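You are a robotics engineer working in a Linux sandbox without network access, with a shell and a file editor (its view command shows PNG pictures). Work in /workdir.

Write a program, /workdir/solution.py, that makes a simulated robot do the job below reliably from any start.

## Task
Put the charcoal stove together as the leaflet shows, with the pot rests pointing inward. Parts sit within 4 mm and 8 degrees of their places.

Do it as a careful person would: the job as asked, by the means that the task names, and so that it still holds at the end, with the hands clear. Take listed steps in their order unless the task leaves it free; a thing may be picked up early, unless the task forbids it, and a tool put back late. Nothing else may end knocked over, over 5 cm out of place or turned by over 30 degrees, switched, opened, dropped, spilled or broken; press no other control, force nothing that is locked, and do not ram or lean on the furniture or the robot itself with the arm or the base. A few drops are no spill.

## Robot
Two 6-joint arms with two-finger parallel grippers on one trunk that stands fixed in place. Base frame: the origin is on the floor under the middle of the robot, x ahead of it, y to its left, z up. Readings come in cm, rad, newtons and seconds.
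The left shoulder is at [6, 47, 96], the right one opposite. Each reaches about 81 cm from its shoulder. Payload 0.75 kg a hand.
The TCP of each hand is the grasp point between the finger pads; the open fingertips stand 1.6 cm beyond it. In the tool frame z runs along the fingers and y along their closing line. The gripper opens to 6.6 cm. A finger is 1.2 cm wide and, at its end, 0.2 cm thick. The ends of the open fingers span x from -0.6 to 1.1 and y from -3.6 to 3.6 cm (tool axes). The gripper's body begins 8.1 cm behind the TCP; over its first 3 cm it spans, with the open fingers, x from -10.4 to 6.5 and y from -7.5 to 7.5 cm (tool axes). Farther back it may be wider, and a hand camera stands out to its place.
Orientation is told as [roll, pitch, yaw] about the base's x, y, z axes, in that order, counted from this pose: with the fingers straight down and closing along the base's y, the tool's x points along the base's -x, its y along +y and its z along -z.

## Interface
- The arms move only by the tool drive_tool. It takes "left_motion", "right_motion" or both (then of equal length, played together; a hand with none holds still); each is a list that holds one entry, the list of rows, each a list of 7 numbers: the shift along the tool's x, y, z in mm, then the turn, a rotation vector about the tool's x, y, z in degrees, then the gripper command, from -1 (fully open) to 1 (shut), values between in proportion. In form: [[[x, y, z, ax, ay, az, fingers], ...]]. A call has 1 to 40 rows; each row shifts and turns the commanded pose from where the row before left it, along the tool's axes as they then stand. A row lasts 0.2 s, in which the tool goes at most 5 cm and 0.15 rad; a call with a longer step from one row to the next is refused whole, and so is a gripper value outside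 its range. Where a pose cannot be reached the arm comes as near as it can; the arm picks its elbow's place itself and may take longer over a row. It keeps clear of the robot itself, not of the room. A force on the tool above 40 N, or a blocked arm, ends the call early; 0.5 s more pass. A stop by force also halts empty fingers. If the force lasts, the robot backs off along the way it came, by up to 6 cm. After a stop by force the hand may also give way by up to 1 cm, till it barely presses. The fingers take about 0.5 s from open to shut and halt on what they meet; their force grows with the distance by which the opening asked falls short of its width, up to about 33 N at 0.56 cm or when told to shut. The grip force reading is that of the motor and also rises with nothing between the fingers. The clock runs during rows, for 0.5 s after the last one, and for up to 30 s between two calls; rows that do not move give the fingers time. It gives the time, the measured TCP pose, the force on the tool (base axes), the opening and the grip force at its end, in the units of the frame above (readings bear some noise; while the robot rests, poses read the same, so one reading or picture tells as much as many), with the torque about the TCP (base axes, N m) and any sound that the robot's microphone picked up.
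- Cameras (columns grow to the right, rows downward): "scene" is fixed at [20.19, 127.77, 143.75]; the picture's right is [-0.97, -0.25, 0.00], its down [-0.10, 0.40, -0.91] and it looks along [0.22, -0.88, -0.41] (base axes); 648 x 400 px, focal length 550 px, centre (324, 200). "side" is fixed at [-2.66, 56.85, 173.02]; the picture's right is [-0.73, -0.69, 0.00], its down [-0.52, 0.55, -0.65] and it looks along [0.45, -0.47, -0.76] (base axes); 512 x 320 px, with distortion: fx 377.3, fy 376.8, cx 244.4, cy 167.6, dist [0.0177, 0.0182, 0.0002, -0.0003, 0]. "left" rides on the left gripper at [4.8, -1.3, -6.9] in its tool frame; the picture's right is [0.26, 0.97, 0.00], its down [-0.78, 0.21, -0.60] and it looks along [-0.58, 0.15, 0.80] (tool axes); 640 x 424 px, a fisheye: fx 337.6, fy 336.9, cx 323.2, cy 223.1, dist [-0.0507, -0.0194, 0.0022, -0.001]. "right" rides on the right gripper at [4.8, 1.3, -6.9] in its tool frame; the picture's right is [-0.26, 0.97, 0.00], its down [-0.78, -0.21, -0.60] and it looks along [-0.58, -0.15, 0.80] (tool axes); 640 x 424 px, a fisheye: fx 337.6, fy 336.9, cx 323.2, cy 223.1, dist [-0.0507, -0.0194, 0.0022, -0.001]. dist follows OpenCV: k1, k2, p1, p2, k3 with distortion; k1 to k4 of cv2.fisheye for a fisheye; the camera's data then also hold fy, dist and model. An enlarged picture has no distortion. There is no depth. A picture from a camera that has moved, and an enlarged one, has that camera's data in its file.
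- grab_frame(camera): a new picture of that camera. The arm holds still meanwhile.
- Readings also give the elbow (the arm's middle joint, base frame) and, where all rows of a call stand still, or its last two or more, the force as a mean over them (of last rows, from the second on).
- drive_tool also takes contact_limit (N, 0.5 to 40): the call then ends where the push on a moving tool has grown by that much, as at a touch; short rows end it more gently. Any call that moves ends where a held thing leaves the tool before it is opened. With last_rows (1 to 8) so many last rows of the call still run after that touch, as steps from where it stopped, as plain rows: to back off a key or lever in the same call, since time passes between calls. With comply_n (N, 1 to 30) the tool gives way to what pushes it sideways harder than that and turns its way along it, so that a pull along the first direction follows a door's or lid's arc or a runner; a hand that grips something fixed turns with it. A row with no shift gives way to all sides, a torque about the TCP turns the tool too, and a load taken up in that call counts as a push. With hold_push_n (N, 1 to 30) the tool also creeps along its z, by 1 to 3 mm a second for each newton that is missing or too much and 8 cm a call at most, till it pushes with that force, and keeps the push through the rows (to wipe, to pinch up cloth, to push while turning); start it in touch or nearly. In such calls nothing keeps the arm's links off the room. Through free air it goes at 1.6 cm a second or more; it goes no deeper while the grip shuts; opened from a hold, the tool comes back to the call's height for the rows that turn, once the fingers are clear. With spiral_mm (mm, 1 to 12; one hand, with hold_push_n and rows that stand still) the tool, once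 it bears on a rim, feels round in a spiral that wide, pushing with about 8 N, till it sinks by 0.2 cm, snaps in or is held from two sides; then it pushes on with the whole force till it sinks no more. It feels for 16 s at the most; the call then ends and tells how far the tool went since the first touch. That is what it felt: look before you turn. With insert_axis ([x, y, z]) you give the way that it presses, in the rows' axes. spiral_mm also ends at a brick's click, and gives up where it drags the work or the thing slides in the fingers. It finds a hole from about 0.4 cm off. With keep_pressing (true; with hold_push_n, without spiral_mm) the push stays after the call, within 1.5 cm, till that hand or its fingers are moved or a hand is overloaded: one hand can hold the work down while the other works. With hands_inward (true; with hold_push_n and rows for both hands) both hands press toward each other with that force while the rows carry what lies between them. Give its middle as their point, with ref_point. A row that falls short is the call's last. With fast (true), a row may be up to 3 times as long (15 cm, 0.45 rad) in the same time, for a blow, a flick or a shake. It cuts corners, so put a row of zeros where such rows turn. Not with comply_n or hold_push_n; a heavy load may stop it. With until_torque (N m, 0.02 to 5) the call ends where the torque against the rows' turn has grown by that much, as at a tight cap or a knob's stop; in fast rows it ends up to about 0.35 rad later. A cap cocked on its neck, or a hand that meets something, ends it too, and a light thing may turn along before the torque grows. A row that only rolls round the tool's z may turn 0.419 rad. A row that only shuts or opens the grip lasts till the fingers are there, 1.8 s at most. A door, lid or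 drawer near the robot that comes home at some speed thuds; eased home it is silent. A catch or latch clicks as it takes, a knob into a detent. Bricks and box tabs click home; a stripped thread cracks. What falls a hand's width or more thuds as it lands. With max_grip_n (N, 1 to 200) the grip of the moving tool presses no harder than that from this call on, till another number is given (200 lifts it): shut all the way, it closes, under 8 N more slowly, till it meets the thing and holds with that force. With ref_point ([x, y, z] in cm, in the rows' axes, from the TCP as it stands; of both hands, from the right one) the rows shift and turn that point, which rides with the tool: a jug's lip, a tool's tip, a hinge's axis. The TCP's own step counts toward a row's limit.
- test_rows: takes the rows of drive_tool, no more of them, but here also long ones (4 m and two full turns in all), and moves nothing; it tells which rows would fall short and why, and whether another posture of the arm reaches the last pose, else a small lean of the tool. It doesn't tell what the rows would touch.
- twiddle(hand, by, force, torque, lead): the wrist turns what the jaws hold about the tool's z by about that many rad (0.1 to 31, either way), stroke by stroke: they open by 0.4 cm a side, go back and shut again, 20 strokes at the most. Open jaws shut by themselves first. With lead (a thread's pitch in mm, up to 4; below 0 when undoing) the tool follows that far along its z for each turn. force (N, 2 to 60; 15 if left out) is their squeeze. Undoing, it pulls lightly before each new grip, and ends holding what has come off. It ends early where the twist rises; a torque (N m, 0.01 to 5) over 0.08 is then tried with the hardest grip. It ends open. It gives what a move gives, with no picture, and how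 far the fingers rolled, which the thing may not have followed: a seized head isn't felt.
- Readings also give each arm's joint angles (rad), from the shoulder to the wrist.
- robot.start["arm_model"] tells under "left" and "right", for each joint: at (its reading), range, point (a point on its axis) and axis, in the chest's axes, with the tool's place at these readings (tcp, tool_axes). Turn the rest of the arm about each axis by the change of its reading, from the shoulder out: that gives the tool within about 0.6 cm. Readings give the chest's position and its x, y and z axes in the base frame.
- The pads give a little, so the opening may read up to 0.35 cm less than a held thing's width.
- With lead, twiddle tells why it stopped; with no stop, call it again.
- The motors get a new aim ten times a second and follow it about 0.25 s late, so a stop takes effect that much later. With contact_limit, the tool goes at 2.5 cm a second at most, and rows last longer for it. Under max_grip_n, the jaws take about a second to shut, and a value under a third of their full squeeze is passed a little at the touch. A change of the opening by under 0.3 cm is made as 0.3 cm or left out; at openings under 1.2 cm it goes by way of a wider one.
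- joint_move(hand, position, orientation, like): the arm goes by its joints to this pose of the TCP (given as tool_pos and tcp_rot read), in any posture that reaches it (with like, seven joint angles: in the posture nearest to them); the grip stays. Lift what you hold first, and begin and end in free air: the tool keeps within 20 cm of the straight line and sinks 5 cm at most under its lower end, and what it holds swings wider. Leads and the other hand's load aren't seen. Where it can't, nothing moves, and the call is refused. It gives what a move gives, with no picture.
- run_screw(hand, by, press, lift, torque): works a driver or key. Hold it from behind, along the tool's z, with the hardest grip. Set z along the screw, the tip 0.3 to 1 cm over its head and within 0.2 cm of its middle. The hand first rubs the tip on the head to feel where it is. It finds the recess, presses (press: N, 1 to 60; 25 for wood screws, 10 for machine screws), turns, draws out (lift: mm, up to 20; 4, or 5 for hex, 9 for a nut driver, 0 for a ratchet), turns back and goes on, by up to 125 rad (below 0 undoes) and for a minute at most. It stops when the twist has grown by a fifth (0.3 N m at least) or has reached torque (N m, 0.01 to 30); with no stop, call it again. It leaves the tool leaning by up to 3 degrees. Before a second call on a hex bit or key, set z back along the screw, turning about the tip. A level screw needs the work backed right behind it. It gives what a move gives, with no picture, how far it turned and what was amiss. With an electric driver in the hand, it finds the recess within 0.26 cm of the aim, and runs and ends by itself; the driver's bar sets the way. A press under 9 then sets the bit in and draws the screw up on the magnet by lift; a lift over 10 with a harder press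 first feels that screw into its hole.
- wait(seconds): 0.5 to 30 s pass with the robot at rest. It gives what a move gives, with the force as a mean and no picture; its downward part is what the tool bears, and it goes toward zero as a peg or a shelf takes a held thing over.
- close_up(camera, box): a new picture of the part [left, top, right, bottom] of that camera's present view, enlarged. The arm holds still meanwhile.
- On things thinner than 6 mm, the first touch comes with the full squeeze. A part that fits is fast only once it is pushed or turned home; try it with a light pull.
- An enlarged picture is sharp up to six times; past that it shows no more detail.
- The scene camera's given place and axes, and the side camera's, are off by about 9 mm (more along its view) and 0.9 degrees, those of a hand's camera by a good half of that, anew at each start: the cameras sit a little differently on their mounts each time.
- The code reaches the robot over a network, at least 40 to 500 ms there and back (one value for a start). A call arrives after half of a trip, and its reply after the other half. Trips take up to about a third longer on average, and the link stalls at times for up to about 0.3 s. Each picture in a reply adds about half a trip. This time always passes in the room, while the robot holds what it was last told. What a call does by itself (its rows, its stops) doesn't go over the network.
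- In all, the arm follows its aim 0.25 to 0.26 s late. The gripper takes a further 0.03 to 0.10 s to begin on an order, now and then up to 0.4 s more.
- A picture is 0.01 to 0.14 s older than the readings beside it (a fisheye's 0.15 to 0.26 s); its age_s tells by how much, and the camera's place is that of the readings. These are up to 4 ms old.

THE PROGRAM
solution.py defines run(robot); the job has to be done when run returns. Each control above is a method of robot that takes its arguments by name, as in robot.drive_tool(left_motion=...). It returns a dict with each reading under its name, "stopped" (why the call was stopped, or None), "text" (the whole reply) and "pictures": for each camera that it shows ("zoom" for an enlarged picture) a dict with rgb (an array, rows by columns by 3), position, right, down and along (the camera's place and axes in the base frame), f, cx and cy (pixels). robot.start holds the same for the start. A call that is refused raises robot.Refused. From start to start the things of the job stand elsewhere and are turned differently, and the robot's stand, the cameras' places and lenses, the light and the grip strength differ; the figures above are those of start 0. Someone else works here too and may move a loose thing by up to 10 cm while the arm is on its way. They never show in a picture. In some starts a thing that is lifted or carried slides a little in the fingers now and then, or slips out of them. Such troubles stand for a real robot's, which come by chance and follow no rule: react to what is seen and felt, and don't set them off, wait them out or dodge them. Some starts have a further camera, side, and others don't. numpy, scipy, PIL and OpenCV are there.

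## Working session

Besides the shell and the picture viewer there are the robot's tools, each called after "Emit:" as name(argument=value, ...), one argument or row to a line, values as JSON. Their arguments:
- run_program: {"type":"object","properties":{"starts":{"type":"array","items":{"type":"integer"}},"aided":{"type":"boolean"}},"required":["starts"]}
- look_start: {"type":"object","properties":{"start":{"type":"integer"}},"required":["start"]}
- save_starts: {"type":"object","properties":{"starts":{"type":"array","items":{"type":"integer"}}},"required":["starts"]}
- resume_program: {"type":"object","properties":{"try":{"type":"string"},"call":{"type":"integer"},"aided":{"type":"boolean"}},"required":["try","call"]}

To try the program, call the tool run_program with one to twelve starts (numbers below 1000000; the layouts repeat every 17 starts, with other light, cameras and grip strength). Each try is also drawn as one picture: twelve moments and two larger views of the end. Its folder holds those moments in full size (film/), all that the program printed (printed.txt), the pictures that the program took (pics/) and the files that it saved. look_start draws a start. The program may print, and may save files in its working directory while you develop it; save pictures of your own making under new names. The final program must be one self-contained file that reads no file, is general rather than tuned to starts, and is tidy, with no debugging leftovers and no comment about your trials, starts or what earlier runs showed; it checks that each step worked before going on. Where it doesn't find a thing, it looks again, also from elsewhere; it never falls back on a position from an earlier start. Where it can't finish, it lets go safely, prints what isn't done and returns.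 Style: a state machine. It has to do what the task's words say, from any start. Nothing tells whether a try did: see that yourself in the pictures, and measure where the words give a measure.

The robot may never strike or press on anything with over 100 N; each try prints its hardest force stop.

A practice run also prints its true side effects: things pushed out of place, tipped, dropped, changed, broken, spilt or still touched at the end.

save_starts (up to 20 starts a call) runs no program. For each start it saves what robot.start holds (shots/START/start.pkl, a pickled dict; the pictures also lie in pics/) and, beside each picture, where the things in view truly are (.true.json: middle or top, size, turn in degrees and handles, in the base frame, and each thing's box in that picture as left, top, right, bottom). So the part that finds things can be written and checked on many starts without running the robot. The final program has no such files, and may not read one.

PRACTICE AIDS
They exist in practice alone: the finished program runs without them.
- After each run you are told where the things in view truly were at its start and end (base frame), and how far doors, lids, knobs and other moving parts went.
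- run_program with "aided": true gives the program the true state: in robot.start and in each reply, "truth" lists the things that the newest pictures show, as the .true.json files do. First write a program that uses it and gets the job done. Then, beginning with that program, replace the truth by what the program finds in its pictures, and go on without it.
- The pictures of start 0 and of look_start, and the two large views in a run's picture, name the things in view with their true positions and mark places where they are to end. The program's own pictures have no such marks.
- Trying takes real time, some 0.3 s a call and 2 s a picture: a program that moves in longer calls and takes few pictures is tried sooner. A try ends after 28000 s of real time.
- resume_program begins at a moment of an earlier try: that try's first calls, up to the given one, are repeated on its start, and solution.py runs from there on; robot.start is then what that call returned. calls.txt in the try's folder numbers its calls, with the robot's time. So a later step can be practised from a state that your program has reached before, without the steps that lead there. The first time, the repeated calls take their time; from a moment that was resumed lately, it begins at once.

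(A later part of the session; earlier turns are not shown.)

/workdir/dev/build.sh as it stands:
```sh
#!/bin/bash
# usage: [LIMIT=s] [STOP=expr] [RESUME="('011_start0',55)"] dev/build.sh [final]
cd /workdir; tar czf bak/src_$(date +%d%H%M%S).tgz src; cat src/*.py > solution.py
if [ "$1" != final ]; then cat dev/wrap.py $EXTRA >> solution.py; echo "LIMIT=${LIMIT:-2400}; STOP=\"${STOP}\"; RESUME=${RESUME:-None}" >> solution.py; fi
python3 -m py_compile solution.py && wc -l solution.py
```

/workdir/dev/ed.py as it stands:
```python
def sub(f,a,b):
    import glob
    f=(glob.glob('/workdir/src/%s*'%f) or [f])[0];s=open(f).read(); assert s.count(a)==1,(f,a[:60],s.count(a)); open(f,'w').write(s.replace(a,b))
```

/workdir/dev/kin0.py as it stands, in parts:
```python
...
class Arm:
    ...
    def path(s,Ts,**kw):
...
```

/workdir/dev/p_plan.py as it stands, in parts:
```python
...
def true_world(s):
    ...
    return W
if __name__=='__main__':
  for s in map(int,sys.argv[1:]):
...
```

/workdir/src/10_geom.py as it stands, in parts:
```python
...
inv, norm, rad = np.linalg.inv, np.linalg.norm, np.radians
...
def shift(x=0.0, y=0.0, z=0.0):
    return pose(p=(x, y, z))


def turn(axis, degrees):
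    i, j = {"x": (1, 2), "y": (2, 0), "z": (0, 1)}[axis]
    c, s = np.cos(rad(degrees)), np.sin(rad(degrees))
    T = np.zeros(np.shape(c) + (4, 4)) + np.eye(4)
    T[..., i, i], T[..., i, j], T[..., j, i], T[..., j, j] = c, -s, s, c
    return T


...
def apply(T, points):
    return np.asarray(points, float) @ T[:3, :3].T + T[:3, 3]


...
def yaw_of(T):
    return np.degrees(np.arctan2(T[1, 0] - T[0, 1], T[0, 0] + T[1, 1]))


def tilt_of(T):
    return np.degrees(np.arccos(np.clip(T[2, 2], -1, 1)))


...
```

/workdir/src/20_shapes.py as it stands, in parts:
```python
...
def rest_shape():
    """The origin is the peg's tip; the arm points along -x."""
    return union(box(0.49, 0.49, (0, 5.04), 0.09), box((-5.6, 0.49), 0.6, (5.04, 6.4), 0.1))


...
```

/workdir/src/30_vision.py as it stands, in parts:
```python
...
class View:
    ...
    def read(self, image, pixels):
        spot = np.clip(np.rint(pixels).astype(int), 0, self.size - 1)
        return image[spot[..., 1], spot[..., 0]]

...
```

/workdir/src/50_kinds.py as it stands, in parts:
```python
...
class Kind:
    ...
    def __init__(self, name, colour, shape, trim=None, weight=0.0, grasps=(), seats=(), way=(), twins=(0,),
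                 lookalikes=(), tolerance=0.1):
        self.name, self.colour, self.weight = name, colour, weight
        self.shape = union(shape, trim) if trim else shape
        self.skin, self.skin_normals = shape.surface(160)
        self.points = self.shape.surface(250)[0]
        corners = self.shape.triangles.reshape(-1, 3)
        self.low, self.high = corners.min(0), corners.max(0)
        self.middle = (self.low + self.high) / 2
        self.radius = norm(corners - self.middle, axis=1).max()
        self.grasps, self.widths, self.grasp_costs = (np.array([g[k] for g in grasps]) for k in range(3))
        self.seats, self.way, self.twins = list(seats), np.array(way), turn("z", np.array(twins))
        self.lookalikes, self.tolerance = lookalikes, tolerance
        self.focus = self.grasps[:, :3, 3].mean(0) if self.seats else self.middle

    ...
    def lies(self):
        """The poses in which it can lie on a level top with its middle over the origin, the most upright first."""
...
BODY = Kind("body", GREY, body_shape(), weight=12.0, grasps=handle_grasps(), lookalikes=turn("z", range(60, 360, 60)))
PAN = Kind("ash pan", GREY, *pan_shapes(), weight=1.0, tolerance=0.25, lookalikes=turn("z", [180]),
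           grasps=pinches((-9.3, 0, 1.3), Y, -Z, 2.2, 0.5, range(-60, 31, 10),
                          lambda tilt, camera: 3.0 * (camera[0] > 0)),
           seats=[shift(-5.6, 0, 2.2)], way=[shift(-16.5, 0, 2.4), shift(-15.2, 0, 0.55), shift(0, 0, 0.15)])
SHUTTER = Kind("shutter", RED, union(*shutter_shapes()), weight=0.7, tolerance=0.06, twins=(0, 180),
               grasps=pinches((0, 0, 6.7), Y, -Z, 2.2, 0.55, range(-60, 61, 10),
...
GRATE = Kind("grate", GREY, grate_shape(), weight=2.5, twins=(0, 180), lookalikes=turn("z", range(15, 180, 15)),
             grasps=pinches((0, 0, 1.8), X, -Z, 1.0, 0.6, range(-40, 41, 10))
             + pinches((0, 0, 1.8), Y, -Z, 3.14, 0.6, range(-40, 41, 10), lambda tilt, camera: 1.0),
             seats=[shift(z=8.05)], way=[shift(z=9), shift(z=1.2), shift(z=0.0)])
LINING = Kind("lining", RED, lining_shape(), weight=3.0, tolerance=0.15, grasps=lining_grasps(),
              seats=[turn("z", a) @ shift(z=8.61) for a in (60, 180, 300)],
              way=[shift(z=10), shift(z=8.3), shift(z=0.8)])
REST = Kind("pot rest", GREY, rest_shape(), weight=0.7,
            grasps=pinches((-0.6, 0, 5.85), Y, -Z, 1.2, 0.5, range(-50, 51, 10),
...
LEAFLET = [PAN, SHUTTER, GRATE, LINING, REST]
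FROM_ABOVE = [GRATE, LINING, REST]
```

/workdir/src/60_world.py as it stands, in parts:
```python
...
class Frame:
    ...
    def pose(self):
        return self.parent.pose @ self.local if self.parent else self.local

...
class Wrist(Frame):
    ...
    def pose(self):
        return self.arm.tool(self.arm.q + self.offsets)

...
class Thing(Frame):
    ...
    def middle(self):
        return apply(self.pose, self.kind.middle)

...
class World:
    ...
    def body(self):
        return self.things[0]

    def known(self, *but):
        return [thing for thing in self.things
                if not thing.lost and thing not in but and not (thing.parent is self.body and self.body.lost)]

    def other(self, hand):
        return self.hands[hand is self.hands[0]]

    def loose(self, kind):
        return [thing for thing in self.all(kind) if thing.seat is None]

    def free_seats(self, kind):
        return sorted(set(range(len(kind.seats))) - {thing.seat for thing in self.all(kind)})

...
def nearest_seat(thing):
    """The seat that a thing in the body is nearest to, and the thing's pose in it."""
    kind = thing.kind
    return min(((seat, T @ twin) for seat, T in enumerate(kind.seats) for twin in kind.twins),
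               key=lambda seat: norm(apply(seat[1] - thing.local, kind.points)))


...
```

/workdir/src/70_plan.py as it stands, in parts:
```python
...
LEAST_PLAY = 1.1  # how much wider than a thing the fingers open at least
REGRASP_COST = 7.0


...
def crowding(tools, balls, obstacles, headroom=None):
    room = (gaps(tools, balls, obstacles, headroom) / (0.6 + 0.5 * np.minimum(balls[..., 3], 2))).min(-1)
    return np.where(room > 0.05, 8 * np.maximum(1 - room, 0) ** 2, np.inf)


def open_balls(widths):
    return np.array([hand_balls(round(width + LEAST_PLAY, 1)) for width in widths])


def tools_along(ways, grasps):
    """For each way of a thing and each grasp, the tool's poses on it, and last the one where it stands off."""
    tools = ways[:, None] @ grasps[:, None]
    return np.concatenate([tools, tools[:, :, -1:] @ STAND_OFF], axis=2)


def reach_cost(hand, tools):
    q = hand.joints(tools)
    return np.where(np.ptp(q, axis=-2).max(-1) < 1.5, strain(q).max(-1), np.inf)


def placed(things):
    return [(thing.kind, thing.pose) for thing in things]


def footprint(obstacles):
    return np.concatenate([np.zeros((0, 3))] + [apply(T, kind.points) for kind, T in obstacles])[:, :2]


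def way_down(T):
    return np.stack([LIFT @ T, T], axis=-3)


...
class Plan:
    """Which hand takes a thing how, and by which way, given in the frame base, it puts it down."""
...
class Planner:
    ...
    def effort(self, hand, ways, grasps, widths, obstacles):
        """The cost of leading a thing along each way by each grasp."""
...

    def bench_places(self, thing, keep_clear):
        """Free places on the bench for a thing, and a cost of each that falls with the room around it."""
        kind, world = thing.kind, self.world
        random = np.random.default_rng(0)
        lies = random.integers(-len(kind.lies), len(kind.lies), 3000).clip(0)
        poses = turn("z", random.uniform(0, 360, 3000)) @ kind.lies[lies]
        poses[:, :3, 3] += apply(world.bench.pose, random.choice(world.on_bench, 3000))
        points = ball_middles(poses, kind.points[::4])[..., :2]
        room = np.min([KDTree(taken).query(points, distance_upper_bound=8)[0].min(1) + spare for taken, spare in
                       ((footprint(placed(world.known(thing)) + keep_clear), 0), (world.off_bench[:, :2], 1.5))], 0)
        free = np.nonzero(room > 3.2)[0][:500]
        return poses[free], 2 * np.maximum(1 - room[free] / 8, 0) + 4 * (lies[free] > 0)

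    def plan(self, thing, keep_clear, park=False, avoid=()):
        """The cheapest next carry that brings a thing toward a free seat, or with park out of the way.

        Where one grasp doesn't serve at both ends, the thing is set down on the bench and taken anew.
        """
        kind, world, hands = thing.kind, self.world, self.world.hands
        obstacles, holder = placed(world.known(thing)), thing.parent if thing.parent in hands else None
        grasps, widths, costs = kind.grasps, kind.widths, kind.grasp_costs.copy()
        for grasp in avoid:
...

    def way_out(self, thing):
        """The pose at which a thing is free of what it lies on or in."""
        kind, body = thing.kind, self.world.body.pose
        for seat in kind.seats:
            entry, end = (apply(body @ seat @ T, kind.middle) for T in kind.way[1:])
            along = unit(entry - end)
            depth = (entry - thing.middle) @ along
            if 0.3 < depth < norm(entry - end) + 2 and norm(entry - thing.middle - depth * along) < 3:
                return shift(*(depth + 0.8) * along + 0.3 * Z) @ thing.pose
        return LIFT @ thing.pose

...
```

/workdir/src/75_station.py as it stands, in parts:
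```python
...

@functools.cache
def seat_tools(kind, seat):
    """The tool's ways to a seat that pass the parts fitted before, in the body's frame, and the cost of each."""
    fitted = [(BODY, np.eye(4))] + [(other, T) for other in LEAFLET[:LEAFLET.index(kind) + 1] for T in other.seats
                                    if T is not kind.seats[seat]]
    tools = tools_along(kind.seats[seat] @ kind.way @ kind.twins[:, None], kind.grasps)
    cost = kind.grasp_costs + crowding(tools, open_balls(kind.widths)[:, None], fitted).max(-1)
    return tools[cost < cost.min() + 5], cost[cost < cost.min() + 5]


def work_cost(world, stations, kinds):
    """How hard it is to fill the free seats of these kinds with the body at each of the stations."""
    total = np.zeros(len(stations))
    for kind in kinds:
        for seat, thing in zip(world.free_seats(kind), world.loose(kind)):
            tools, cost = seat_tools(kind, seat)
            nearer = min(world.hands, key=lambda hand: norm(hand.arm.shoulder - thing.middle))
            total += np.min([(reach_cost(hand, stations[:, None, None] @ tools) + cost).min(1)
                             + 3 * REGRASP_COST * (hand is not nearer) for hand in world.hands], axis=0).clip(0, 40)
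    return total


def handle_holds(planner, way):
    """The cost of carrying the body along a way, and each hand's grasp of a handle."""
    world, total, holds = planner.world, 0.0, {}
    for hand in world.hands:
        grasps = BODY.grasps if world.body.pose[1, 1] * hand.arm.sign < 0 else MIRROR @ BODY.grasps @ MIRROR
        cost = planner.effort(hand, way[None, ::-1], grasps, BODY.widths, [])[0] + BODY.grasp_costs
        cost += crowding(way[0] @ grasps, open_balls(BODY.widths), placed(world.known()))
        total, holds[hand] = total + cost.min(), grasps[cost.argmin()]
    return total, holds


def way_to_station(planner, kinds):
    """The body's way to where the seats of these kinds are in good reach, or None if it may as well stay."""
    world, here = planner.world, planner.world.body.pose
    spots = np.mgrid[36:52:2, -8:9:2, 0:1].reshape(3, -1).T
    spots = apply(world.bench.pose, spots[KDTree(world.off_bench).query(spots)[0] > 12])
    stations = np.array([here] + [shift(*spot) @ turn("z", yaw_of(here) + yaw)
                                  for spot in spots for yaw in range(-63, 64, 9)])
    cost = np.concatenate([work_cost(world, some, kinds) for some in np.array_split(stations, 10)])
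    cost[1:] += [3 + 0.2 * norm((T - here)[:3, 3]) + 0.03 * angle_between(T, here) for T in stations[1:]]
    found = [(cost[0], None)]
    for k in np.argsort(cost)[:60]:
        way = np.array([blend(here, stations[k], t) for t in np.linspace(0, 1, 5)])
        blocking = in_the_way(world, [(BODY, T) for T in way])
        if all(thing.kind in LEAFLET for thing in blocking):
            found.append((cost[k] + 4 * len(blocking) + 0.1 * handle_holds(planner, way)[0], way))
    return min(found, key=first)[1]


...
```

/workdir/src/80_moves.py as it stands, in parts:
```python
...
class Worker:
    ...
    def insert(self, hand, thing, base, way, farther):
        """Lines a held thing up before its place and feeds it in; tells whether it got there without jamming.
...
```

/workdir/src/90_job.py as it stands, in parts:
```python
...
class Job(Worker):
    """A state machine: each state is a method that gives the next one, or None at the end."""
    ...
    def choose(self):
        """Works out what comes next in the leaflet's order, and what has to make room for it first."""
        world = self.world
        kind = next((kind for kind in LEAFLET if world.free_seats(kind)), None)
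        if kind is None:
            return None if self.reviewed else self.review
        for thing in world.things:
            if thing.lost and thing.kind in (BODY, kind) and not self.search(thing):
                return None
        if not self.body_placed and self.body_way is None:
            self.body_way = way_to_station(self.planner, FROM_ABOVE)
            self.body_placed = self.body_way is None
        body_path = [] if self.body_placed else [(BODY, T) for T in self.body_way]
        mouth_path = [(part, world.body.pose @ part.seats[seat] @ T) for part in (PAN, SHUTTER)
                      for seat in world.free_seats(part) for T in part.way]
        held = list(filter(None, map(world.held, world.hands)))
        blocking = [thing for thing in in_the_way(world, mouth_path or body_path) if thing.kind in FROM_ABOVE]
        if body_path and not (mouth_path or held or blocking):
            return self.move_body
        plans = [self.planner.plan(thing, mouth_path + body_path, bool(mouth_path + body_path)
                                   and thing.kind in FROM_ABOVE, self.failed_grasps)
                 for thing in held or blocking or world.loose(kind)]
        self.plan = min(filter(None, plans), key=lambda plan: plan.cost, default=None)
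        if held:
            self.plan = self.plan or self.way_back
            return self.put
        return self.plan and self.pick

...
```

```bash
cd /workdir; cat > /tmp/e.py <<'EOF'
import sys; sys.path.insert(0,'dev')
from ed import sub
s=open('src/70_plan.py').read()
a=s.index('    def plan(self');b=s.index('    def way_out(self')
s=s[:a]+'''    def next_carry(self, things, keep_clear, station, avoid):
        """Shares the free seats out among things of a kind, and gives the easiest carry that this asks for."""
        seats = self.world.free_seats(things[0].kind)
        plans = [[self.plan(thing, seat, keep_clear, station, avoid) for seat in seats] for thing in things]
        shares = [[some[k] for some, k in zip(plans, order)] for order in itertools.permutations(range(len(seats)))]
        best = min(shares, key=lambda share: sum(plan.cost if plan else 100 for plan in share))
        return min(filter(None, best), key=lambda plan: plan.cost, default=None)

    def plan(self, thing, seat, keep_clear, station, avoid):
        """The cheapest next carry that brings a thing toward a seat.

        It is set down on the bench where one grasp doesn't serve at both ends, or where the body has yet to be
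        brought to a station.
        """
        kind, world, hands = thing.kind, self.world, self.world.hands
        obstacles, holder = placed(world.known(thing)), thing.parent if thing.parent in hands else None
        grasps, widths, costs = kind.grasps, kind.widths, kind.grasp_costs.copy()
        for grasp in avoid:
            costs += 2 * (norm(grasps - grasp, axis=(1, 2)) < 0.1)
        if holder:
            grasps, widths = np.r_[grasps, [inv(thing.local)]], np.r_[widths, holder.arm.opening]
            costs = np.r_[costs, np.inf]
            start = np.full((2, len(grasps)), np.inf)
            start[hands.index(holder), -1] = 0

        def efforts(ways, obstacles):
            return np.stack([self.effort(hand, ways, grasps, widths, obstacles) for hand in hands], axis=1)

        if not holder:
            start = efforts(np.array([[self.way_out(thing), thing.pose]]), obstacles)[0] + costs
        park, ways = station is not None, kind.seats[seat] @ kind.way @ kind.twins[:, None]
        ends = efforts(station @ ways, [(BODY, station)]) if park else efforts(world.body.pose @ ways, obstacles)
        totals = start + ends + (np.inf if park else 0)
        if totals.min() > start.min() + ends.min() + kind.regrasp_cost or np.isinf(totals.min()):
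            places, place_costs = self.bench_places(thing, keep_clear)
            stops = np.concatenate([np.stack([reach_cost(hand, tools_along(some, grasps)) for hand in hands], axis=1)
                                    for some in np.array_split(way_down(places), 8)])
            unchecked, direct = np.ones(len(places), bool), totals
            for _ in range(len(places) + 1):
                onward, used = ends.min(0), []
                for _ in range(3):
                    rest = np.minimum((stops + costs + onward).min((1, 2)), 30 if park else np.inf)
                    via = stops + (rest + place_costs + kind.regrasp_cost)[:, None, None]
                    onward = np.minimum(onward, via.min(0))
                    used.append(rest.argmin())
                totals = np.r_[direct, start + via]
                used = [place for place in used + [(start + via).min((1, 2)).argmin()] if unchecked[place]]
                if not used:
                    break
                stops[used], unchecked[used] = efforts(way_down(places[used]), obstacles), False
        if np.isinf(totals.min()):
            return None
        end, hand, grasp = np.unravel_index(totals.argmin(), totals.shape)
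        base, way = ((world.body, ways[end]) if end < len(ways)
                     else (world.bench, way_down(inv(world.bench.pose) @ places[end - len(ways)])))
        return Plan(totals.min(), thing, hands[hand], grasps[grasp], widths[grasp], base, way)

'''+s[b:]
s=s.replace('REGRASP_COST = 7.0\n','')
s=s.replace('''        free = np.nonzero(room > 3.2)[0][:500]
        return poses[free], 2 * np.maximum(1 - room[free] / 8, 0) + 4 * (lies[free] > 0)
''','''        costs = np.where(room > 3.2, 2 * np.maximum(1 - room / 8, 0) + 4 * (lies > 0), np.inf)
        some = np.r_[0, np.nonzero(np.isfinite(costs))[0][:500]]
        return poses[some], costs[some]
''')
open('src/70_plan.py','w').write(s)
sub('75','3 * REGRASP_COST *','3 * kind.regrasp_cost *')
sub('50','lookalikes=(), tolerance=0.1):','lookalikes=(), tolerance=0.1, regrasp_cost=7.0):')
sub('50','self.lookalikes, self.tolerance = lookalikes, tolerance','self.lookalikes, self.tolerance, self.regrasp_cost = lookalikes, tolerance, regrasp_cost')
sub('50','tolerance=0.06, twins=(0, 180),','tolerance=0.06, twins=(0, 180), regrasp_cost=15,')
sub('50','rest_shape(), weight=0.7,','rest_shape(), weight=0.7, regrasp_cost=15,')
sub('90','''        plans = [self.planner.plan(thing, mouth_path + body_path, bool(mouth_path + body_path)
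                                   and thing.kind in FROM_ABOVE, self.failed_grasps)
                 for thing in held or blocking or world.loose(kind)]
        self.plan = min(filter(None, plans), key=lambda plan: plan.cost, default=None)
''','''        things, station = held or blocking[:1] or world.loose(kind), None
        if things[0].kind in FROM_ABOVE and mouth_path + body_path:
            station = self.body_way[-1] if body_path else world.body.pose
        self.plan = self.planner.next_carry(things, mouth_path + body_path, station, self.failed_grasps)
''')
s=open('dev/p_plan.py').read()
s=s[:s.index("if __name__")]+'''def shuffle(W,seed):
    r=np.random.default_rng(seed)
    for x in W.things:
        if x.kind in (LINING,GRATE,PAN):
            for _ in range(300):
                T=shift(*x.middle[:2]+r.normal(size=2)*5)@turn('z',r.uniform(0,360))@x.kind.lies[0]
                p=apply(T,x.kind.points)[:,:2];m=p.mean(0)
                if KDTree(footprint(placed(W.known(x)))).query(p)[0].min()>2 and W.body.pose[0,3]-23<m[0]<70 and m[1]<55 and (m[1]>10 or m[0]<64) and min(norm(m-(6,47)),norm(m-(6,-47)))<66: x.local=T;break
def dry(s):
    W=true_world(s%17)
    if s>16: shuffle(W,s)
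    W.fence=ConvexHull(np.r_[W.on_bench[:,:2],footprint(placed(W.known())),[h.arm.shoulder[:2] for h in W.hands]]).equations
    W.robot.Refused=KeyError;J=Job(W.robot);J.world=J.planner.world=W;out=[];t=time.time()
    for _ in range(22):
        st=J.choose()
        if st==J.review: break
        if st is None: out.append('FAIL'+str([(x.kind.name,x.middle.round()[:2].tolist(),round(yaw_of(x.pose))) for k in LEAFLET for x in W.loose(k)][:1]));break
        if st==J.move_body: way=J.body_way;hc=handle_holds(J.planner,way)[0];W.body.local=shift(z=-74)@way[-1];J.body_placed=True;J.body_way=None;out.append('B(%.0f,%.0f,%.0f)%.0f'%(*way[-1][:2,3],yaw_of(way[-1]),hc));continue
        p=J.plan;x=p.thing;out.append(f"{x.kind.name.split()[-1][0]}{p.hand.name[0].upper()}{p.cost:.0f}"+('' if p.base is W.body else '*(%.0f,%.0f%s)'%(*apply(p.way[-1],x.kind.middle)[:2],' TILT'*bool(tilt_of(p.way[-1])>5))))
        x.parent,x.local=p.base,p.way[-1]
        if p.base is W.body: x.seat,x.local=nearest_seat(x)
    else: out.append('LOOP')
    print(s,*out,'%.0fs'%(time.time()-t),flush=True);return J
if __name__=='__main__':
    for s in map(int,sys.argv[1:]): dry(s)
'''
open('dev/p_plan.py','w').write(s)
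EOF
python3 /tmp/e.py; dev/build.sh; cd dev; (timeout 500 python3 p_plan.py 0 2 4 6 8 10 12 14 16 > /tmp/p1 2>&1 & timeout 500 python3 p_plan.py 1 3 5 7 9 11 13 15 > /tmp/p2 2>&1; wait; cat /tmp/p1 /tmp/p2 | cut -c1-260)
```

```text
1975 solution.py
0 pR0 sR1 gL7*(52,57) B(42,0,45)5 gL0 lL3 lL4 lL9 rR2 rR3 rR17*(48,-50 TILT) rR2 7s
2 pR5 sR1 B(42,-8,-45)4 gL3 lL3 lL7 lL7 rR0 rR1 rR2 4s
4 pR4 sR1 B(36,-2,45)3 gL0 lL3 lL6 lL7 rR0 rR0 rR2 5s
6 gL7*(36,60) pR15*(44,-51) pR8 sR1 B(36,2,-18)1 gL0 lL3 lL4 lL8 rR0 rR2 rR4 5s
8 gR7*(55,-54) pR4 sR1 B(36,-2,45)3 gR0 lL5 lL5 lL12 rR0 rR0 rR2 6s
10 gR7*(52,-51) pR16*(32,-51) pR8 sR1 B(36,2,-18)1 gR0 lL3 lL3 lL7 rR0 rR2 rR4 6s
12 pR5 sR1 B(36,-2,45)3 gL0 lL3 lL6 lL10 rR0 rR0 rR2 5s
14 gL7*(52,58) pR4 sR1 B(36,-2,45)3 gL0 lL3 lL5 lL7 rR0 rR0 rR2 5s
16 gR9*(49,-52) FAIL[('ash pan', [39.0, -11.0], 96)] 2s
1 pL7 sR1 B(36,-4,45)3 gL0 lL3 lL5 lL7 rR0 rR0 rR1 4s
3 gL7*(48,54) pR4 sR1 B(36,-2,45)3 gL0 lL3 lL6 lL7 rR0 rR1 rR2 5s
5 gL7*(48,54) pR4 sR1 B(36,-2,45)3 gL0 lL3 lL5 lL7 rR0 rR1 rR2 3s
7 gL7*(40,60) pR11*(52,-54) pR4 sR1 B(36,-2,45)3 gL0 lL3 lL5 lL7 rR0 rR0 rR2 5s
9 pR4 sR1 B(36,-2,45)3 gL0 lL3 lL5 lL7 rR0 rR0 rR2 4s
11 pR15*(50,-54) pR8 sR3 B(42,0,45)3 gL0 lL3 lL5 lL8 rR2 rR3 rR18*(48,-50 TILT) rR2 5s
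13 pR8 sR1 B(36,-2,45)3 gL0 lL3 lL5 lL7 rR0 rR0 rR2 3s
15 gR8*(56,-54) pR0 sR1 B(46,-8,-45)12 gR0 lL3 lL7 lL8 rR1 rR2 rR4 5s
```

```bash
cd /workdir; cat > /tmp/e.py <<'EOF'
import sys; sys.path.insert(0,'dev')
from ed import sub
s=open('src/75_station.py').read()
a=s.index('@functools.cache\ndef seat_tools');b=s.index('def handle_holds')
s=s[:a]+'''@functools.cache
def seat_tools(kind, seat):
    """The tool's ways to a seat that pass the parts fitted before, in the body's frame; the cost and grasp of each."""
    fitted = [(BODY, np.eye(4))] + [(other, T) for other in LEAFLET[:LEAFLET.index(kind) + 1] for T in other.seats
                                    if T is not kind.seats[seat]]
    tools = tools_along(kind.seats[seat] @ kind.way @ kind.twins[:, None], kind.grasps)
    cost = crowding(tools, open_balls(kind.widths)[:, None], fitted).max(-1)
    good = np.nonzero(cost + kind.grasp_costs < (cost + kind.grasp_costs).min() + 6.5)
    return tools[good], cost[good], good[1]


def work_cost(planner, stations, kinds):
    """How hard it is to fill the free seats of these kinds with the body at each of the stations."""
    world, total = planner.world, np.zeros(len(stations))
    for kind in kinds:
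        starts, table = [planner.pick_costs(thing) for thing in world.loose(kind)], []
        for seat in world.free_seats(kind):
            tools, cost, grasps = seat_tools(kind, seat)
            ends = cost + np.concatenate([np.stack([reach_cost(hand, some[:, None, None] @ tools)
                                                    for hand in world.hands], axis=1)
                                          for some in np.array_split(stations, 10)])
            regrasp = kind.regrasp_cost * (3 - 2 * np.eye(2)) + ends.min(2)[..., None]
            table.append([np.minimum((start[:, grasps] + ends).min((1, 2)), (start.min(1) + regrasp).min((1, 2)))
                          .clip(0, 50) for start in np.minimum(starts, 25)])
        total += np.min([sum(row[k] for row, k in zip(table, order))
                         for order in itertools.permutations(range(len(table)))], axis=0)
    return total


'''+s[b:]
s=s.replace("cost = np.concatenate([work_cost(world, some, kinds) for some in np.array_split(stations, 10)])","cost = work_cost(planner, stations, kinds)")
open('src/75_station.py','w').write(s)
sub('70','''    def bench_places(self''','''    def pick_costs(self, thing):
        """The cost of taking a thing up with each hand and grasp."""
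        kind, way = thing.kind, np.array([[self.way_out(thing), thing.pose]])
        return kind.grasp_costs + [self.effort(hand, way, kind.grasps, kind.widths, placed(self.world.known(thing)))[0]
                                   for hand in self.world.hands]

    def bench_places(self''')
sub('70','''            start[hands.index(holder), -1] = 0
''','''            start[hands.index(holder), -1] = 0
        else:
            start = self.pick_costs(thing) + sum(2 * (norm(grasps - grasp, axis=(1, 2)) < 0.1) for grasp in avoid)
''')
sub('70','''        if not holder:
            start = efforts(np.array([[self.way_out(thing), thing.pose]]), obstacles)[0] + costs
''','')
sub('70','''kind.grasp_costs.copy()
        for grasp in avoid:
            costs += 2 * (norm(grasps - grasp, axis=(1, 2)) < 0.1)
''','''kind.grasp_costs
''')
sub('90','''        things, station = held or blocking[:1] or world.loose(kind), None
        if things[0].kind in FROM_ABOVE and mouth_path + body_path:
            station = self.body_way[-1] if body_path else world.body.pose
        self.plan = self.planner.next_carry(things, mouth_path + body_path, station, self.failed_grasps)
''','''        things, keep_clear, station = held or blocking[:1] or world.loose(kind), [], None
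        if things[0].kind in FROM_ABOVE and mouth_path + body_path:
            keep_clear, station = mouth_path + body_path, self.body_way[-1] if body_path else world.body.pose
        self.plan = self.planner.next_carry(things, keep_clear, station, self.failed_grasps)
''')
EOF
python3 /tmp/e.py; dev/build.sh; cd dev; (timeout 560 python3 p_plan.py $(seq 0 2 50) > /tmp/p1 2>&1 & timeout 560 python3 p_plan.py $(seq 1 2 50) > /tmp/p2 2>&1; wait; sort -n /tmp/p1 /tmp/p2 | cut -c1-200)
```

```text
1986 solution.py
0 pR0 sR1 gR9*(42,-54) B(42,-4,-63)12 gR0 lL3 lL6 lL7 rR0 rR1 rR2 5s
1 pL7 sR1 B(36,-4,45)3 gL0 lL3 lL5 lL7 rR0 rR0 rR1 4s
2 pR5 sR1 B(42,-8,-45)4 gL3 lL3 lL7 lL7 rR0 rR1 rR2 4s
3 gR8*(48,-54) pR4 sR1 B(36,-4,-36)1 gR0 lL3 lL5 lL10 rR0 rR1 rR1 5s
4 pR4 sR1 B(36,-4,36)1 gL0 lL3 lL6 lL8 rR0 rR0 rR0 5s
5 gR8*(46,-54) pR4 sR1 B(36,-4,-45)4 gR0 lL3 lL6 lL7 rR0 rR1 rR1 4s
6 gR7*(46,-52) pR11*(34,-10) pL4 sR1 B(36,0,-54)7 gR0 lL3 lL6 lL6 rR0 rR1 rR2 6s
7 gL7*(40,60) pR11*(52,-54) pR4 sR1 B(36,-2,45)3 gL0 lL3 lL5 lL7 rR0 rR0 rR2 5s
8 gR7*(55,-54) pR4 sR1 B(36,-4,36)1 gR0 lL3 lL4 lL16*(36,46) lL8 rR0 rR0 rR0 7s
9 pR4 sR1 B(36,-4,36)1 gL0 lL3 lL4 lL8 rR0 rR0 rR0 5s
10 gR7*(52,-51) pR11*(34,-10) pL4 sR1 B(36,0,-36)1 gR0 lL3 lL4 lL7 rR0 rR1 rR3 5s
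11 pR8*(40,-9) pL0 sR3 B(42,-6,54)11 gL1 lL3 lL6 lL8 rR0 rR1 rR4 3s
12 pR5 sR1 B(36,-4,-45)1 gL1 lL3 lL6 lL8 rR0 rR0 rR0 6s
13 pR8 sR1 B(36,-2,45)3 gL0 lL3 lL5 lL7 rR0 rR0 rR2 4s
14 gL7*(52,58) pR4 sR1 B(36,-2,45)3 gL0 lL3 lL5 lL7 rR0 rR0 rR2 5s
15 gR8*(56,-54) pR0 sR1 B(46,-8,-45)12 gR0 lL3 lL7 lL8 rR1 rR2 rR4 5s
16 gL9*(43,26) pR8*(40,-9) pL0 sR3 B(42,-4,-45)7 gL2 lL3 lL7 lL8 rR1 rR1 rR3 5s
17 pR1 sR1 B(42,-8,-45)9 gL3 lL3 lL7 lL8 rR0 rR1 rR1 4s
18 pR4 sR1 B(40,-4,63)10 gL1 lL3 lL6 lL7 rR0 rR1 rR2 4s
19 pR3 sR1 B(42,-6,-45)3 gL3 lL6 lL7 lL7 rR1 rR2 rR2 4s
20 gR8*(48,-54) pR4 sR1 B(38,-2,45)3 gR0 lL3 lL5 lL7 rR1 rR1 rR3 6s
21 pR4 sR1 B(36,-4,-45)1 gL1 lL3 lL6 lL8 rR0 rR0 rR0 6s
22 gL7*(58,56) pR4 sR1 B(36,-4,36)1 gL0 lL3 lL4 lL9 rR0 rR1 rR1 6s
23 gR7*(38,-54) pR11*(34,-10) pL4 sR1 B(36,-4,-36)1 gR0 lL4 lL5 lL7 rR0 rR0 rR1 5s
24 gR7*(46,-52) pR11*(37,-16) pR4 sR1 B(38,-2,-54)6 gR0 lL3 lL6 lL6 rR0 rR1 rR2 5s
25 pR4 sR1 B(40,-8,18)1 gL3 lL3 lL4 FAIL[('lining', [66.0, 20.0], -20)] 8s
26 pR4 sR1 B(36,-4,-36)1 gL1 lL3 lL5 lL10 rR0 rR0 rR1 5s
27 gL7*(36,60) pR11 sR1 B(36,0,45)4 gL0 lL3 lL4 lL7 rR0 rR1 rR1 4s
28 pR8*(40,-9) pL0 sR3 B(42,-6,54)11 gL2 lL3 lL6 lL9 rR0 rR1 rR4 6s
29 pR14*(52,-54) pR4 sR1 B(36,-2,-27)1 gL0 lL4 lL4 lL7 rR0 rR1 rR2 6s
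30 pR4 sR1 B(36,2,54)9 gL0 lL3 lL4 lL6 rR0 rR1 rR3 4s
31 gR7*(37,-54) pR11*(56,-54) pR4 sR1 B(36,-6,0)1 gR0 lL3 lL3 lL18*(59,-9) lR3 rR0 rR0 rR1 8s
32 gR8*(56,-54) pR0 sR1 B(46,-8,-45)12 gR0 lL3 lL7 lL15*(46,54) lL8 rR1 rR2 rR4 7s
33 gR7*(58,-54) pL1 sR3 B(42,-6,-63)11 gR0 lL4 lL6 lL8 rR0 rR2 rR3 4s
34 gR8*(52,-52) pR5 sR1 B(42,-4,-63)12 gR0 lL3 lL7 lL9 rR0 rR1 rR2 4s
35 pR4 sR1 gL7*(55,60) B(36,-2,45)3 gL0 lL3 lL5 lL10 rR0 rR0 rR2 6s
36 pR4 sR1 B(42,-4,-36)3 gL3 lL3 lL6 lL7 rR1 rR2 rR4 4s
37 gL7*(61,44) pR16*(36,-20) pR4 sR1 B(36,0,45)3 gL0 lL3 lL4 lL7 rR1 rR1 rR2 6s
38 pR11*(52,-54) pR4 sR1 B(36,-2,-36)1 gL1 lL3 lL5 lL7 rR0 rR1 rR2 5s
39 gL7*(36,60) pR5 sR1 B(36,0,45)3 gL0 lL3 lL4 lL7 rR1 rR1 rR2 5s
40 gR7*(46,-52) pR11*(34,-10) pL4 sR1 B(36,-2,45)4 gR0 lL3 lL5 lL7 rR0 rR0 rR2 6s
41 gL7*(61,60) pR4 sR1 B(36,2,-54)8 gL0 lL3 lL5 lL5 rR0 rR2 rR3 5s
42 gL8*(37,52) pR4 sR1 B(36,-4,-36)1 gL1 lL3 lL5 lL7 rR0 rR0 rR1 4s
43 pR11*(52,-54) pR4 sR1 B(36,-4,63)9 gL0 lL3 lL6 lL6 rR0 rR0 rR1 5s
44 gL7*(58,56) pR11*(34,-10) pL4 sR1 B(36,4,-54)6 gL0 lL3 lL5 lL5 rR1 rR2 rR3 5s
45 pL0 sR3 B(42,-6,54)11 gL1 lL3 lL6 lL10 rR0 rR1 rR4 5s
46 pR4 sR1 B(36,-4,-36)1 gL1 lL3 lL5 lL8 rR0 rR0 rR1 6s
47 pR14*(56,-54) pR4 sR1 B(36,2,-54)8 gL0 lL3 lL5 lL5 rR0 rR2 rR3 4s
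48 gL7*(37,24) pR11*(52,-54) pR4 sR1 B(36,-4,36)1 gL0 lL4 lL4 lL8 rR0 rR0 rR0 7s
49 gR9*(58,-54) pR0 sR1 lL10*(46,51) B(46,-8,-45)12 gR0 lL3 lL8 lL10 rR1 rR2 rR4 5s
50 pR8*(40,-9) pL0 sR3 B(42,-6,54)11 gL1 lL3 lL6 lL12 rR0 rR1 rR4 7s
```

```bash
cd /workdir; python3 -c "
import sys; sys.path.insert(0,'dev')
from ed import sub
sub('75','0.1 * handle_holds','0.35 * handle_holds')
"; LIMIT=3000 dev/build.sh
```

```text
1986 solution.py
```

Emit:
run_program(
  starts=[1,3,9,0],
  aided=true,
)

```text
start 1: the program ran to its end; ended at 999 s after 455 calls; force stops 0; side effects: none; picture: runs/019_start1/film.png
truly, at the start (base frame, cm): ash pan middle [34.6, -10.7, 75.2], turned 177.0 degrees; air shutter middle [37.0, -35.0, 78.9], turned -90.0 degrees; cast grate middle [32.5, 16.6, 75.2], turned -100.0 degrees; clay lining middle [51.5, 22.4, 77.8], turned -96.0 degrees; clay lining middle [55.3, 42.3, 77.8], turned -18.0 degrees; clay lining middle [36.7, 50.2, 77.8], turned -50.0 degrees; pot rest middle [53.4, -24.0, 78.5], turned 0.0 degrees; pot rest middle [53.4, -30.0, 78.5], turned 0.0 degrees; pot rest middle [53.4, -36.0, 78.5], turned 0.0 degrees; stove body middle [53.5, 0.0, 81.3], turned -90.0 degrees
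truly, at the end (base frame, cm): ash pan middle [29.5, -8.8, 77.4], turned -55.0 degrees; air shutter middle [25.2, -11.6, 79.9], turned -55.0 degrees; cast grate middle [35.4, -4.3, 83.2], turned -55.0 degrees; clay lining middle [34.8, 2.0, 86.4], turned 96.0 degrees; clay lining middle [30.3, -8.1, 86.4], turned -145.0 degrees; clay lining middle [52.2, 44.3, 76.0], turned -26.0 degrees; pot rest middle [53.4, -24.0, 78.5], turned 0.0 degrees; pot rest middle [53.4, -30.0, 78.5], turned 0.0 degrees; pot rest middle [53.4, -36.0, 78.5], turned 0.0 degrees
Trouble: left hand out of reach, approached as far as the arm can
Trouble: left hand out of reach, approached as far as the arm can
Trouble: the body isn't where it was
Trouble: the body isn't where it was
Trouble: the body isn't where it was
Trouble: the body isn't where it was
Trouble: the body isn't where it was
Trouble: the body isn't where it was
Trouble: the body isn't where it was
Trouble: the body isn't where it was
Trouble: the body isn't where it was
Trouble: the body isn't where it was
Trouble: the body isn't where it was
Trouble: the body isn't where it was
Trouble: the body isn't where it was
Trouble: the body isn't where it was
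Trouble: the body isn't where it was
Trouble: the body isn't where it was
Trouble: the body isn't where it was
Trouble: the body isn't where it was
Trouble: the body isn't where it was
Trouble: the body isn't where it was
Trouble: the body isn't where it was
Trouble: the body isn't where it was
Not fitted: lining, pot rest, pot rest, pot rest

start 3: the program ran to its end; ended at 926 s after 518 calls; force stops 0; side effects: none; picture: runs/019_start3/film.png
truly, at the start (base frame, cm): ash pan middle [38.6, -24.8, 75.2], turned -88.0 degrees; air shutter middle [37.0, -40.0, 78.9], turned -90.0 degrees; cast grate middle [31.4, 0.7, 75.2], turned -154.0 degrees; clay lining middle [61.6, 21.3, 77.8], turned -65.0 degrees; clay lining middle [46.4, 32.2, 77.8], turned -176.0 degrees; clay lining middle [32.3, 27.2, 77.8], turned -33.0 degrees; pot rest middle [53.4, -29.0, 78.5], turned 0.0 degrees; pot rest middle [53.4, -35.0, 78.5], turned 0.0 degrees; pot rest middle [53.4, -41.0, 78.5], turned 0.0 degrees; stove body middle [53.5, -5.0, 81.3], turned -90.0 degrees
truly, at the end (base frame, cm): ash pan middle [34.0, -12.1, 75.2], turned -99.0 degrees; air shutter middle [37.2, -40.1, 78.9], turned -90.0 degrees; cast grate middle [47.3, -52.8, 75.2], turned -75.0 degrees; clay lining middle [61.6, 21.3, 77.8], turned -65.0 degrees; clay lining middle [46.4, 32.2, 77.8], turned -176.0 degrees; clay lining middle [32.3, 27.2, 77.8], turned -33.0 degrees; pot rest middle [53.4, -28.9, 78.5], turned 0.0 degrees; pot rest middle [53.4, -35.0, 78.5], turned 0.0 degrees; pot rest middle [53.4, -41.0, 78.5], turned 0.0 degrees
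Trouble: the grate isn't where it was
Trouble: right hand out of reach, approached as far as the arm can
Trouble: stopped in row 5 (right hand): the arm was blocked (hand on something outside); the commanded pose is now the measured one
Trouble: right hand out of reach, approached as far as the arm can
Trouble: right hand out of reach, approached as far as the arm can
Trouble: right hand out of reach, approached as far as the arm can
Trouble: right hand out of reach, approached as far as the arm can
Trouble: right hand out of reach, approached as far as the arm can
Trouble: right hand out of reach, approached as far as the arm can
Trouble: right hand out of reach, approached as far as the arm can
Trouble: right hand out of reach, approached as far as the arm can
Trouble: right hand out of reach, approached as far as the arm can
Trouble: stopped in row 21 (right hand): the held thing left the tool; the commanded pose is now the measured one
Trouble: right hand out of reach, approached as far as the arm can
Trouble: the ash pan doesn't show in the fingers
Trouble: right hand out of reach, approached as far as the arm can
Trouble: the ash pan doesn't go in
Trouble: stopped in row 4 (right hand): the arm was blocked; the commanded pose is now the measured one
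Trouble: no free way for the right hand
Trouble: no free way for the right hand
Trouble: no free way for the right hand
Trouble: no free way for the right hand
Trouble: no free way for the right hand
Trouble: no free way for the right hand
Not fitted: ash pan, shutter, grate, lining, lining, lining, pot rest, pot rest, pot rest

start 9: the program ran to its end; ended at 1184 s after 579 calls; force stops 0; side effects: none; picture: runs/019_start9/film.png
truly, at the start (base frame, cm): ash pan middle [32.2, -14.2, 75.2], turned 178.0 degrees; air shutter middle [37.0, -35.0, 78.9], turned -90.0 degrees; cast grate middle [33.7, 22.1, 75.2], turned -81.0 degrees; clay lining middle [59.7, 24.5, 77.8], turned 103.0 degrees; clay lining middle [62.4, 38.6, 77.8], turned -96.0 degrees; clay lining middle [36.4, 46.2, 77.8], turned 158.0 degrees; pot rest middle [53.4, -24.0, 78.5], turned 0.0 degrees; pot rest middle [53.4, -30.0, 78.5], turned 0.0 degrees; pot rest middle [53.4, -36.0, 78.5], turned 0.0 degrees; stove body middle [53.5, 0.0, 81.3], turned -90.0 degrees
truly, at the end (base frame, cm): ash pan middle [30.1, -7.5, 77.4], turned -53.0 degrees; air shutter middle [26.2, -10.6, 79.9], turned 126.0 degrees; cast grate middle [36.1, -3.2, 83.2], turned 126.0 degrees; clay lining middle [35.4, 3.3, 86.4], turned 96.0 degrees; clay lining middle [30.8, -7.1, 86.4], turned -145.0 degrees; clay lining middle [42.0, -5.8, 86.4], turned -23.0 degrees; pot rest middle [43.0, 1.9, 88.7], turned 36.0 degrees; pot rest middle [37.1, -11.7, 88.7], turned -84.0 degrees; pot rest middle [28.2, 0.3, 88.7], turned 156.0 degrees
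Trouble: the ash pan isn't where it was
Trouble: the pot rest doesn't show in the fingers
Trouble: the body isn't where it was
Trouble: the body isn't where it was
Trouble: the body isn't where it was
Trouble: the body isn't where it was
Trouble: the body isn't where it was
The stove is put together.

start 0: the program ran to its end; ended at 653 s after 439 calls; force stops 0; side effects: none; picture: runs/019_start0/film.png
truly, at the start (base frame, cm): ash pan middle [33.1, -22.0, 75.2], turned -1.0 degrees; air shutter middle [42.0, -35.0, 78.9], turned -90.0 degrees; cast grate middle [37.4, 14.5, 75.2], turned 84.0 degrees; clay lining middle [54.5, 24.5, 77.8], turned 79.0 degrees; clay lining middle [69.0, 43.4, 77.8], turned -84.0 degrees; clay lining middle [42.0, 40.3, 77.8], turned 31.0 degrees; pot rest middle [58.4, -24.0, 78.5], turned 0.0 degrees; pot rest middle [58.4, -30.0, 78.5], turned 0.0 degrees; pot rest middle [58.4, -36.0, 78.5], turned 0.0 degrees; stove body middle [58.5, 0.0, 81.3], turned -90.0 degrees
truly, at the end (base frame, cm): ash pan middle [29.9, -4.5, 77.4], turned -55.0 degrees; air shutter middle [25.9, -7.3, 79.9], turned 124.0 degrees; cast grate middle [51.7, 59.5, 75.2], turned -163.0 degrees; clay lining middle [54.5, 24.5, 77.8], turned 79.0 degrees; clay lining middle [69.0, 43.4, 77.8], turned -84.0 degrees; clay lining middle [42.0, 40.3, 77.8], turned 31.0 degrees; pot rest middle [58.4, -24.0, 78.5], turned 0.0 degrees; pot rest middle [58.4, -30.0, 78.5], turned 0.0 degrees; pot rest middle [58.4, -36.0, 78.5], turned 0.0 degrees
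Trouble: the grate isn't where it was
Trouble: the grate isn't where it was
Trouble: the grate isn't where it was
Trouble: the grate isn't where it was
Trouble: the grate isn't where it was
Trouble: the grate isn't where it was
Trouble: the grate isn't where it was
Trouble: the grate isn't where it was
Trouble: the grate isn't where it was
Trouble: the grate isn't where it was
Trouble: the grate isn't where it was
Trouble: the grate isn't where it was
Trouble: the grate isn't where it was
Trouble: the grate isn't where it was
Trouble: the grate isn't where it was
Trouble: the grate isn't where it was
Trouble: the grate isn't where it was
Trouble: the grate isn't where it was
Trouble: the grate isn't where it was
Trouble: the grate isn't where it was
Trouble: the grate isn't where it was
Trouble: the grate isn't where it was
Trouble: the grate isn't where it was
Trouble: the grate isn't where it was
Not fitted: grate, lining, lining, lining, pot rest, pot rest, pot rest
```

```bash
cd /workdir; cat > dev/s.sh <<'EOF'
#!/bin/bash
# s.sh run [from to] : outline, or all lines in a call range
f=/workdir/runs/$1/log.txt
if [ -z "$2" ]; then grep -a "CHECK\|REVIEW\|STATE pick\|STATE move\|TROUBLE\|CRASH\|END\|sound" $f | sed -E 's/\([0-9]+ real [0-9]+ cpu\) //; s/STATE //; s/ +/ /g; s/, approached as.*//; s/; the commanded.*//' | cut -c1-130
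else awk -v a=$2 -v b=$3 '$1>=a && $1<=b' $f | grep -a -v "${4:-zzzz}" | sed -E 's/\([0-9]+ real [0-9]+ cpu\)//; s/ +/ /g; s/\[ /[/g; s/-0\.00?\b/0/g; s/\b0\.00?\b/0/g; s/\b0\././g' | cut -c1-150; fi
EOF
chmod +x dev/s.sh; dev/s.sh 019_start9; dev/s.sh 019_start0 | head -14
```

```text
33 92s pick ash pan right to body [-7. 0. 4.] cost 3.5 at [ 31.6 -14.5 75.3] tilt 10 [-9.1 0. 2.4]
38 104s TROUBLE the ash pan isn't where it was
49 129s pick ash pan right to BENCH [ 31. -16. 1.] cost 10.8 at [ 40. -19.9 75.4] tilt 20 [-8.6 0. 2.2]
77 184s pick ash pan right to body [-7. 0. 4.] cost 3.5 at [ 30.9 -16.5 75.3] tilt 10 [-9.1 0. 2.4]
114 250s CHECK ash pan 0 [0.06 0.10 -0.03|-2.8 0.1 0.2]
114 250s pick shutter right to body [-13. 0. 6.] cost 0.8 at [ 35.9 -35.9 79. ] tilt 20 [0. 0. 7.8]
155 322s CHECK shutter 0 [-0.09 0.10 -0.00|0.0 0.6 0.2]
155 322s move_body (318 real 36 cpu)
189 396s pick grate left to body [0. 0. 9.] cost 0.4 at [33.6 21.6 75.3] tilt 20 [ 0. -0. 2.9]
217 454s CHECK grate 0 [0.06 0.05 -0.22|1.4 0.1 -0.3]
217 454s pick lining left to body [ 3. 6. 13.] cost 2.6 at [59.8 23.7 77.9] tilt 21 [ 9.5 -0.4 7.7]
250 510s CHECK lining 0 [0.00 0.08 0.07|-1.8 1.5 -0.9]
250 510s pick lining left to body [-7. 0. 13.] cost 4.4 at [62.8 37.4 77.9] tilt 36 [ 9.3 -0.8 7.4]
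293 585s CHECK lining 1 [0.02 -0.01 0.09|0.2 0.1 -1.0]
293 585s pick lining left to body [ 3. -6. 13.] cost 8.4 at [36.7 45.6 77.8] tilt 62 [7.9 4.8 6.9]
339 671s CHECK lining 2 [-0.10 -0.13 0.08|-0.1 -0.3 0.1]
339 671s pick pot rest right to body [-4. -8. 15.] cost 0.1 at [ 52.3 -31.2 78.2] tilt 13 [-1.1 0. 6.9]
381 747s CHECK pot rest 2 [-0.06 -0.09 -0.01|0.2 -2.4 -0.1]
381 747s pick pot rest right to body [-4. 8. 15.] cost 0.4 at [ 52.3 -37.1 78.2] tilt 13 [-1.1 0. 6.9]
391 766s TROUBLE the pot rest doesn't show in the fingers
416 811s CHECK pot rest 1 [-0.10 -0.00 -0.03|0.9 -0.9 -0.4]
416 811s pick pot rest right to body [ 9. 0. 15.] cost 1.1 at [ 52.5 -25.1 78.2] tilt 33 [-1.5 0. 6.6]
439 855s TROUBLE the body isn't where it was
452 898s TROUBLE the body isn't where it was
509 997s TROUBLE the body isn't where it was
524 1042s TROUBLE the body isn't where it was
541 1090s TROUBLE the body isn't where it was
571 1158s CHECK pot rest 0 [-0.08 0.01 -0.25|-0.9 -1.6 -0.4]
577 1172s REVIEW lining 0 [0.00 0.04 0.12|-0.5 0.1 -1.1]
577 1172s REVIEW lining 1 [0.07 -0.05 0.17|0.1 0.2 -0.9]
577 1172s REVIEW lining 2 [-0.22 -0.09 0.17|0.3 -0.4 0.3]
577 1172s REVIEW grate 0 [0.04 -0.03 -0.18|-0.6 -0.6 0.1]
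577 1172s REVIEW ash pan 0 [-0.02 0.08 0.16|-1.3 0.2 0.5]
577 1172s REVIEW shutter 0 [-0.06 0.07 0.12|0.3 0.2 -0.1]
577 1172s REVIEW pot rest 1 [-0.06 0.16 -0.08|3.0 -0.1 2.0]
577 1172s REVIEW pot rest 2 [-0.10 -0.07 0.10|0.7 -2.9 -0.4]
577 1172s REVIEW pot rest 0 [-0.12 0.07 0.02|-0.6 -1.4 0.5]
579 1184s END (1276 real 80 cpu)
33 74s pick ash pan right to body [-7. 0. 4.] cost 1.1 at [ 32.5 -22. 75.1] tilt 20 [-9.3 0. 2.5]
70 123s CHECK ash pan 0 [0.08 0.01 -0.10|-2.1 -0.6 0.2]
70 123s pick shutter right to body [-13. 0. 6.] cost 0.9 at [ 41.5 -34.9 79.1] tilt 30 [0.2 0. 7.8]
113 179s CHECK shutter 0 [-0.01 -0.04 -0.04|0.0 3.1 0.1]
113 179s pick grate left to BENCH [50. 57. 1.] cost 7.0 at [36.6 14.8 75.4] tilt 0 [0. 0.4 2.8]
117 191s TROUBLE the grate isn't where it was
128 212s pick grate left to BENCH [50. 60. 1.] cost 7.1 at [41. 8.4 75.3] tilt 10 [ 0. -0.2 2.8]
155 250s move_body (279 real 38 cpu)
199 320s pick grate left to body [0. 0. 9.] cost 0.0 at [50.6 60.2 75.4] tilt 10 [ 0. -0.2 2.8]
206 332s TROUBLE the grate isn't where it was
211 339s pick grate left to body [0. 0. 9.] cost 0.0 at [50.6 60.1 75.3] tilt 10 [ 0. -0.2 2.8]
216 346s TROUBLE the grate isn't where it was
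221 353s pick grate left to body [0. 0. 9.] cost 0.0 at [50.6 60.1 75.3] tilt 10 [ 0. -0.2 2.8]
226 359s TROUBLE the grate isn't where it was
```

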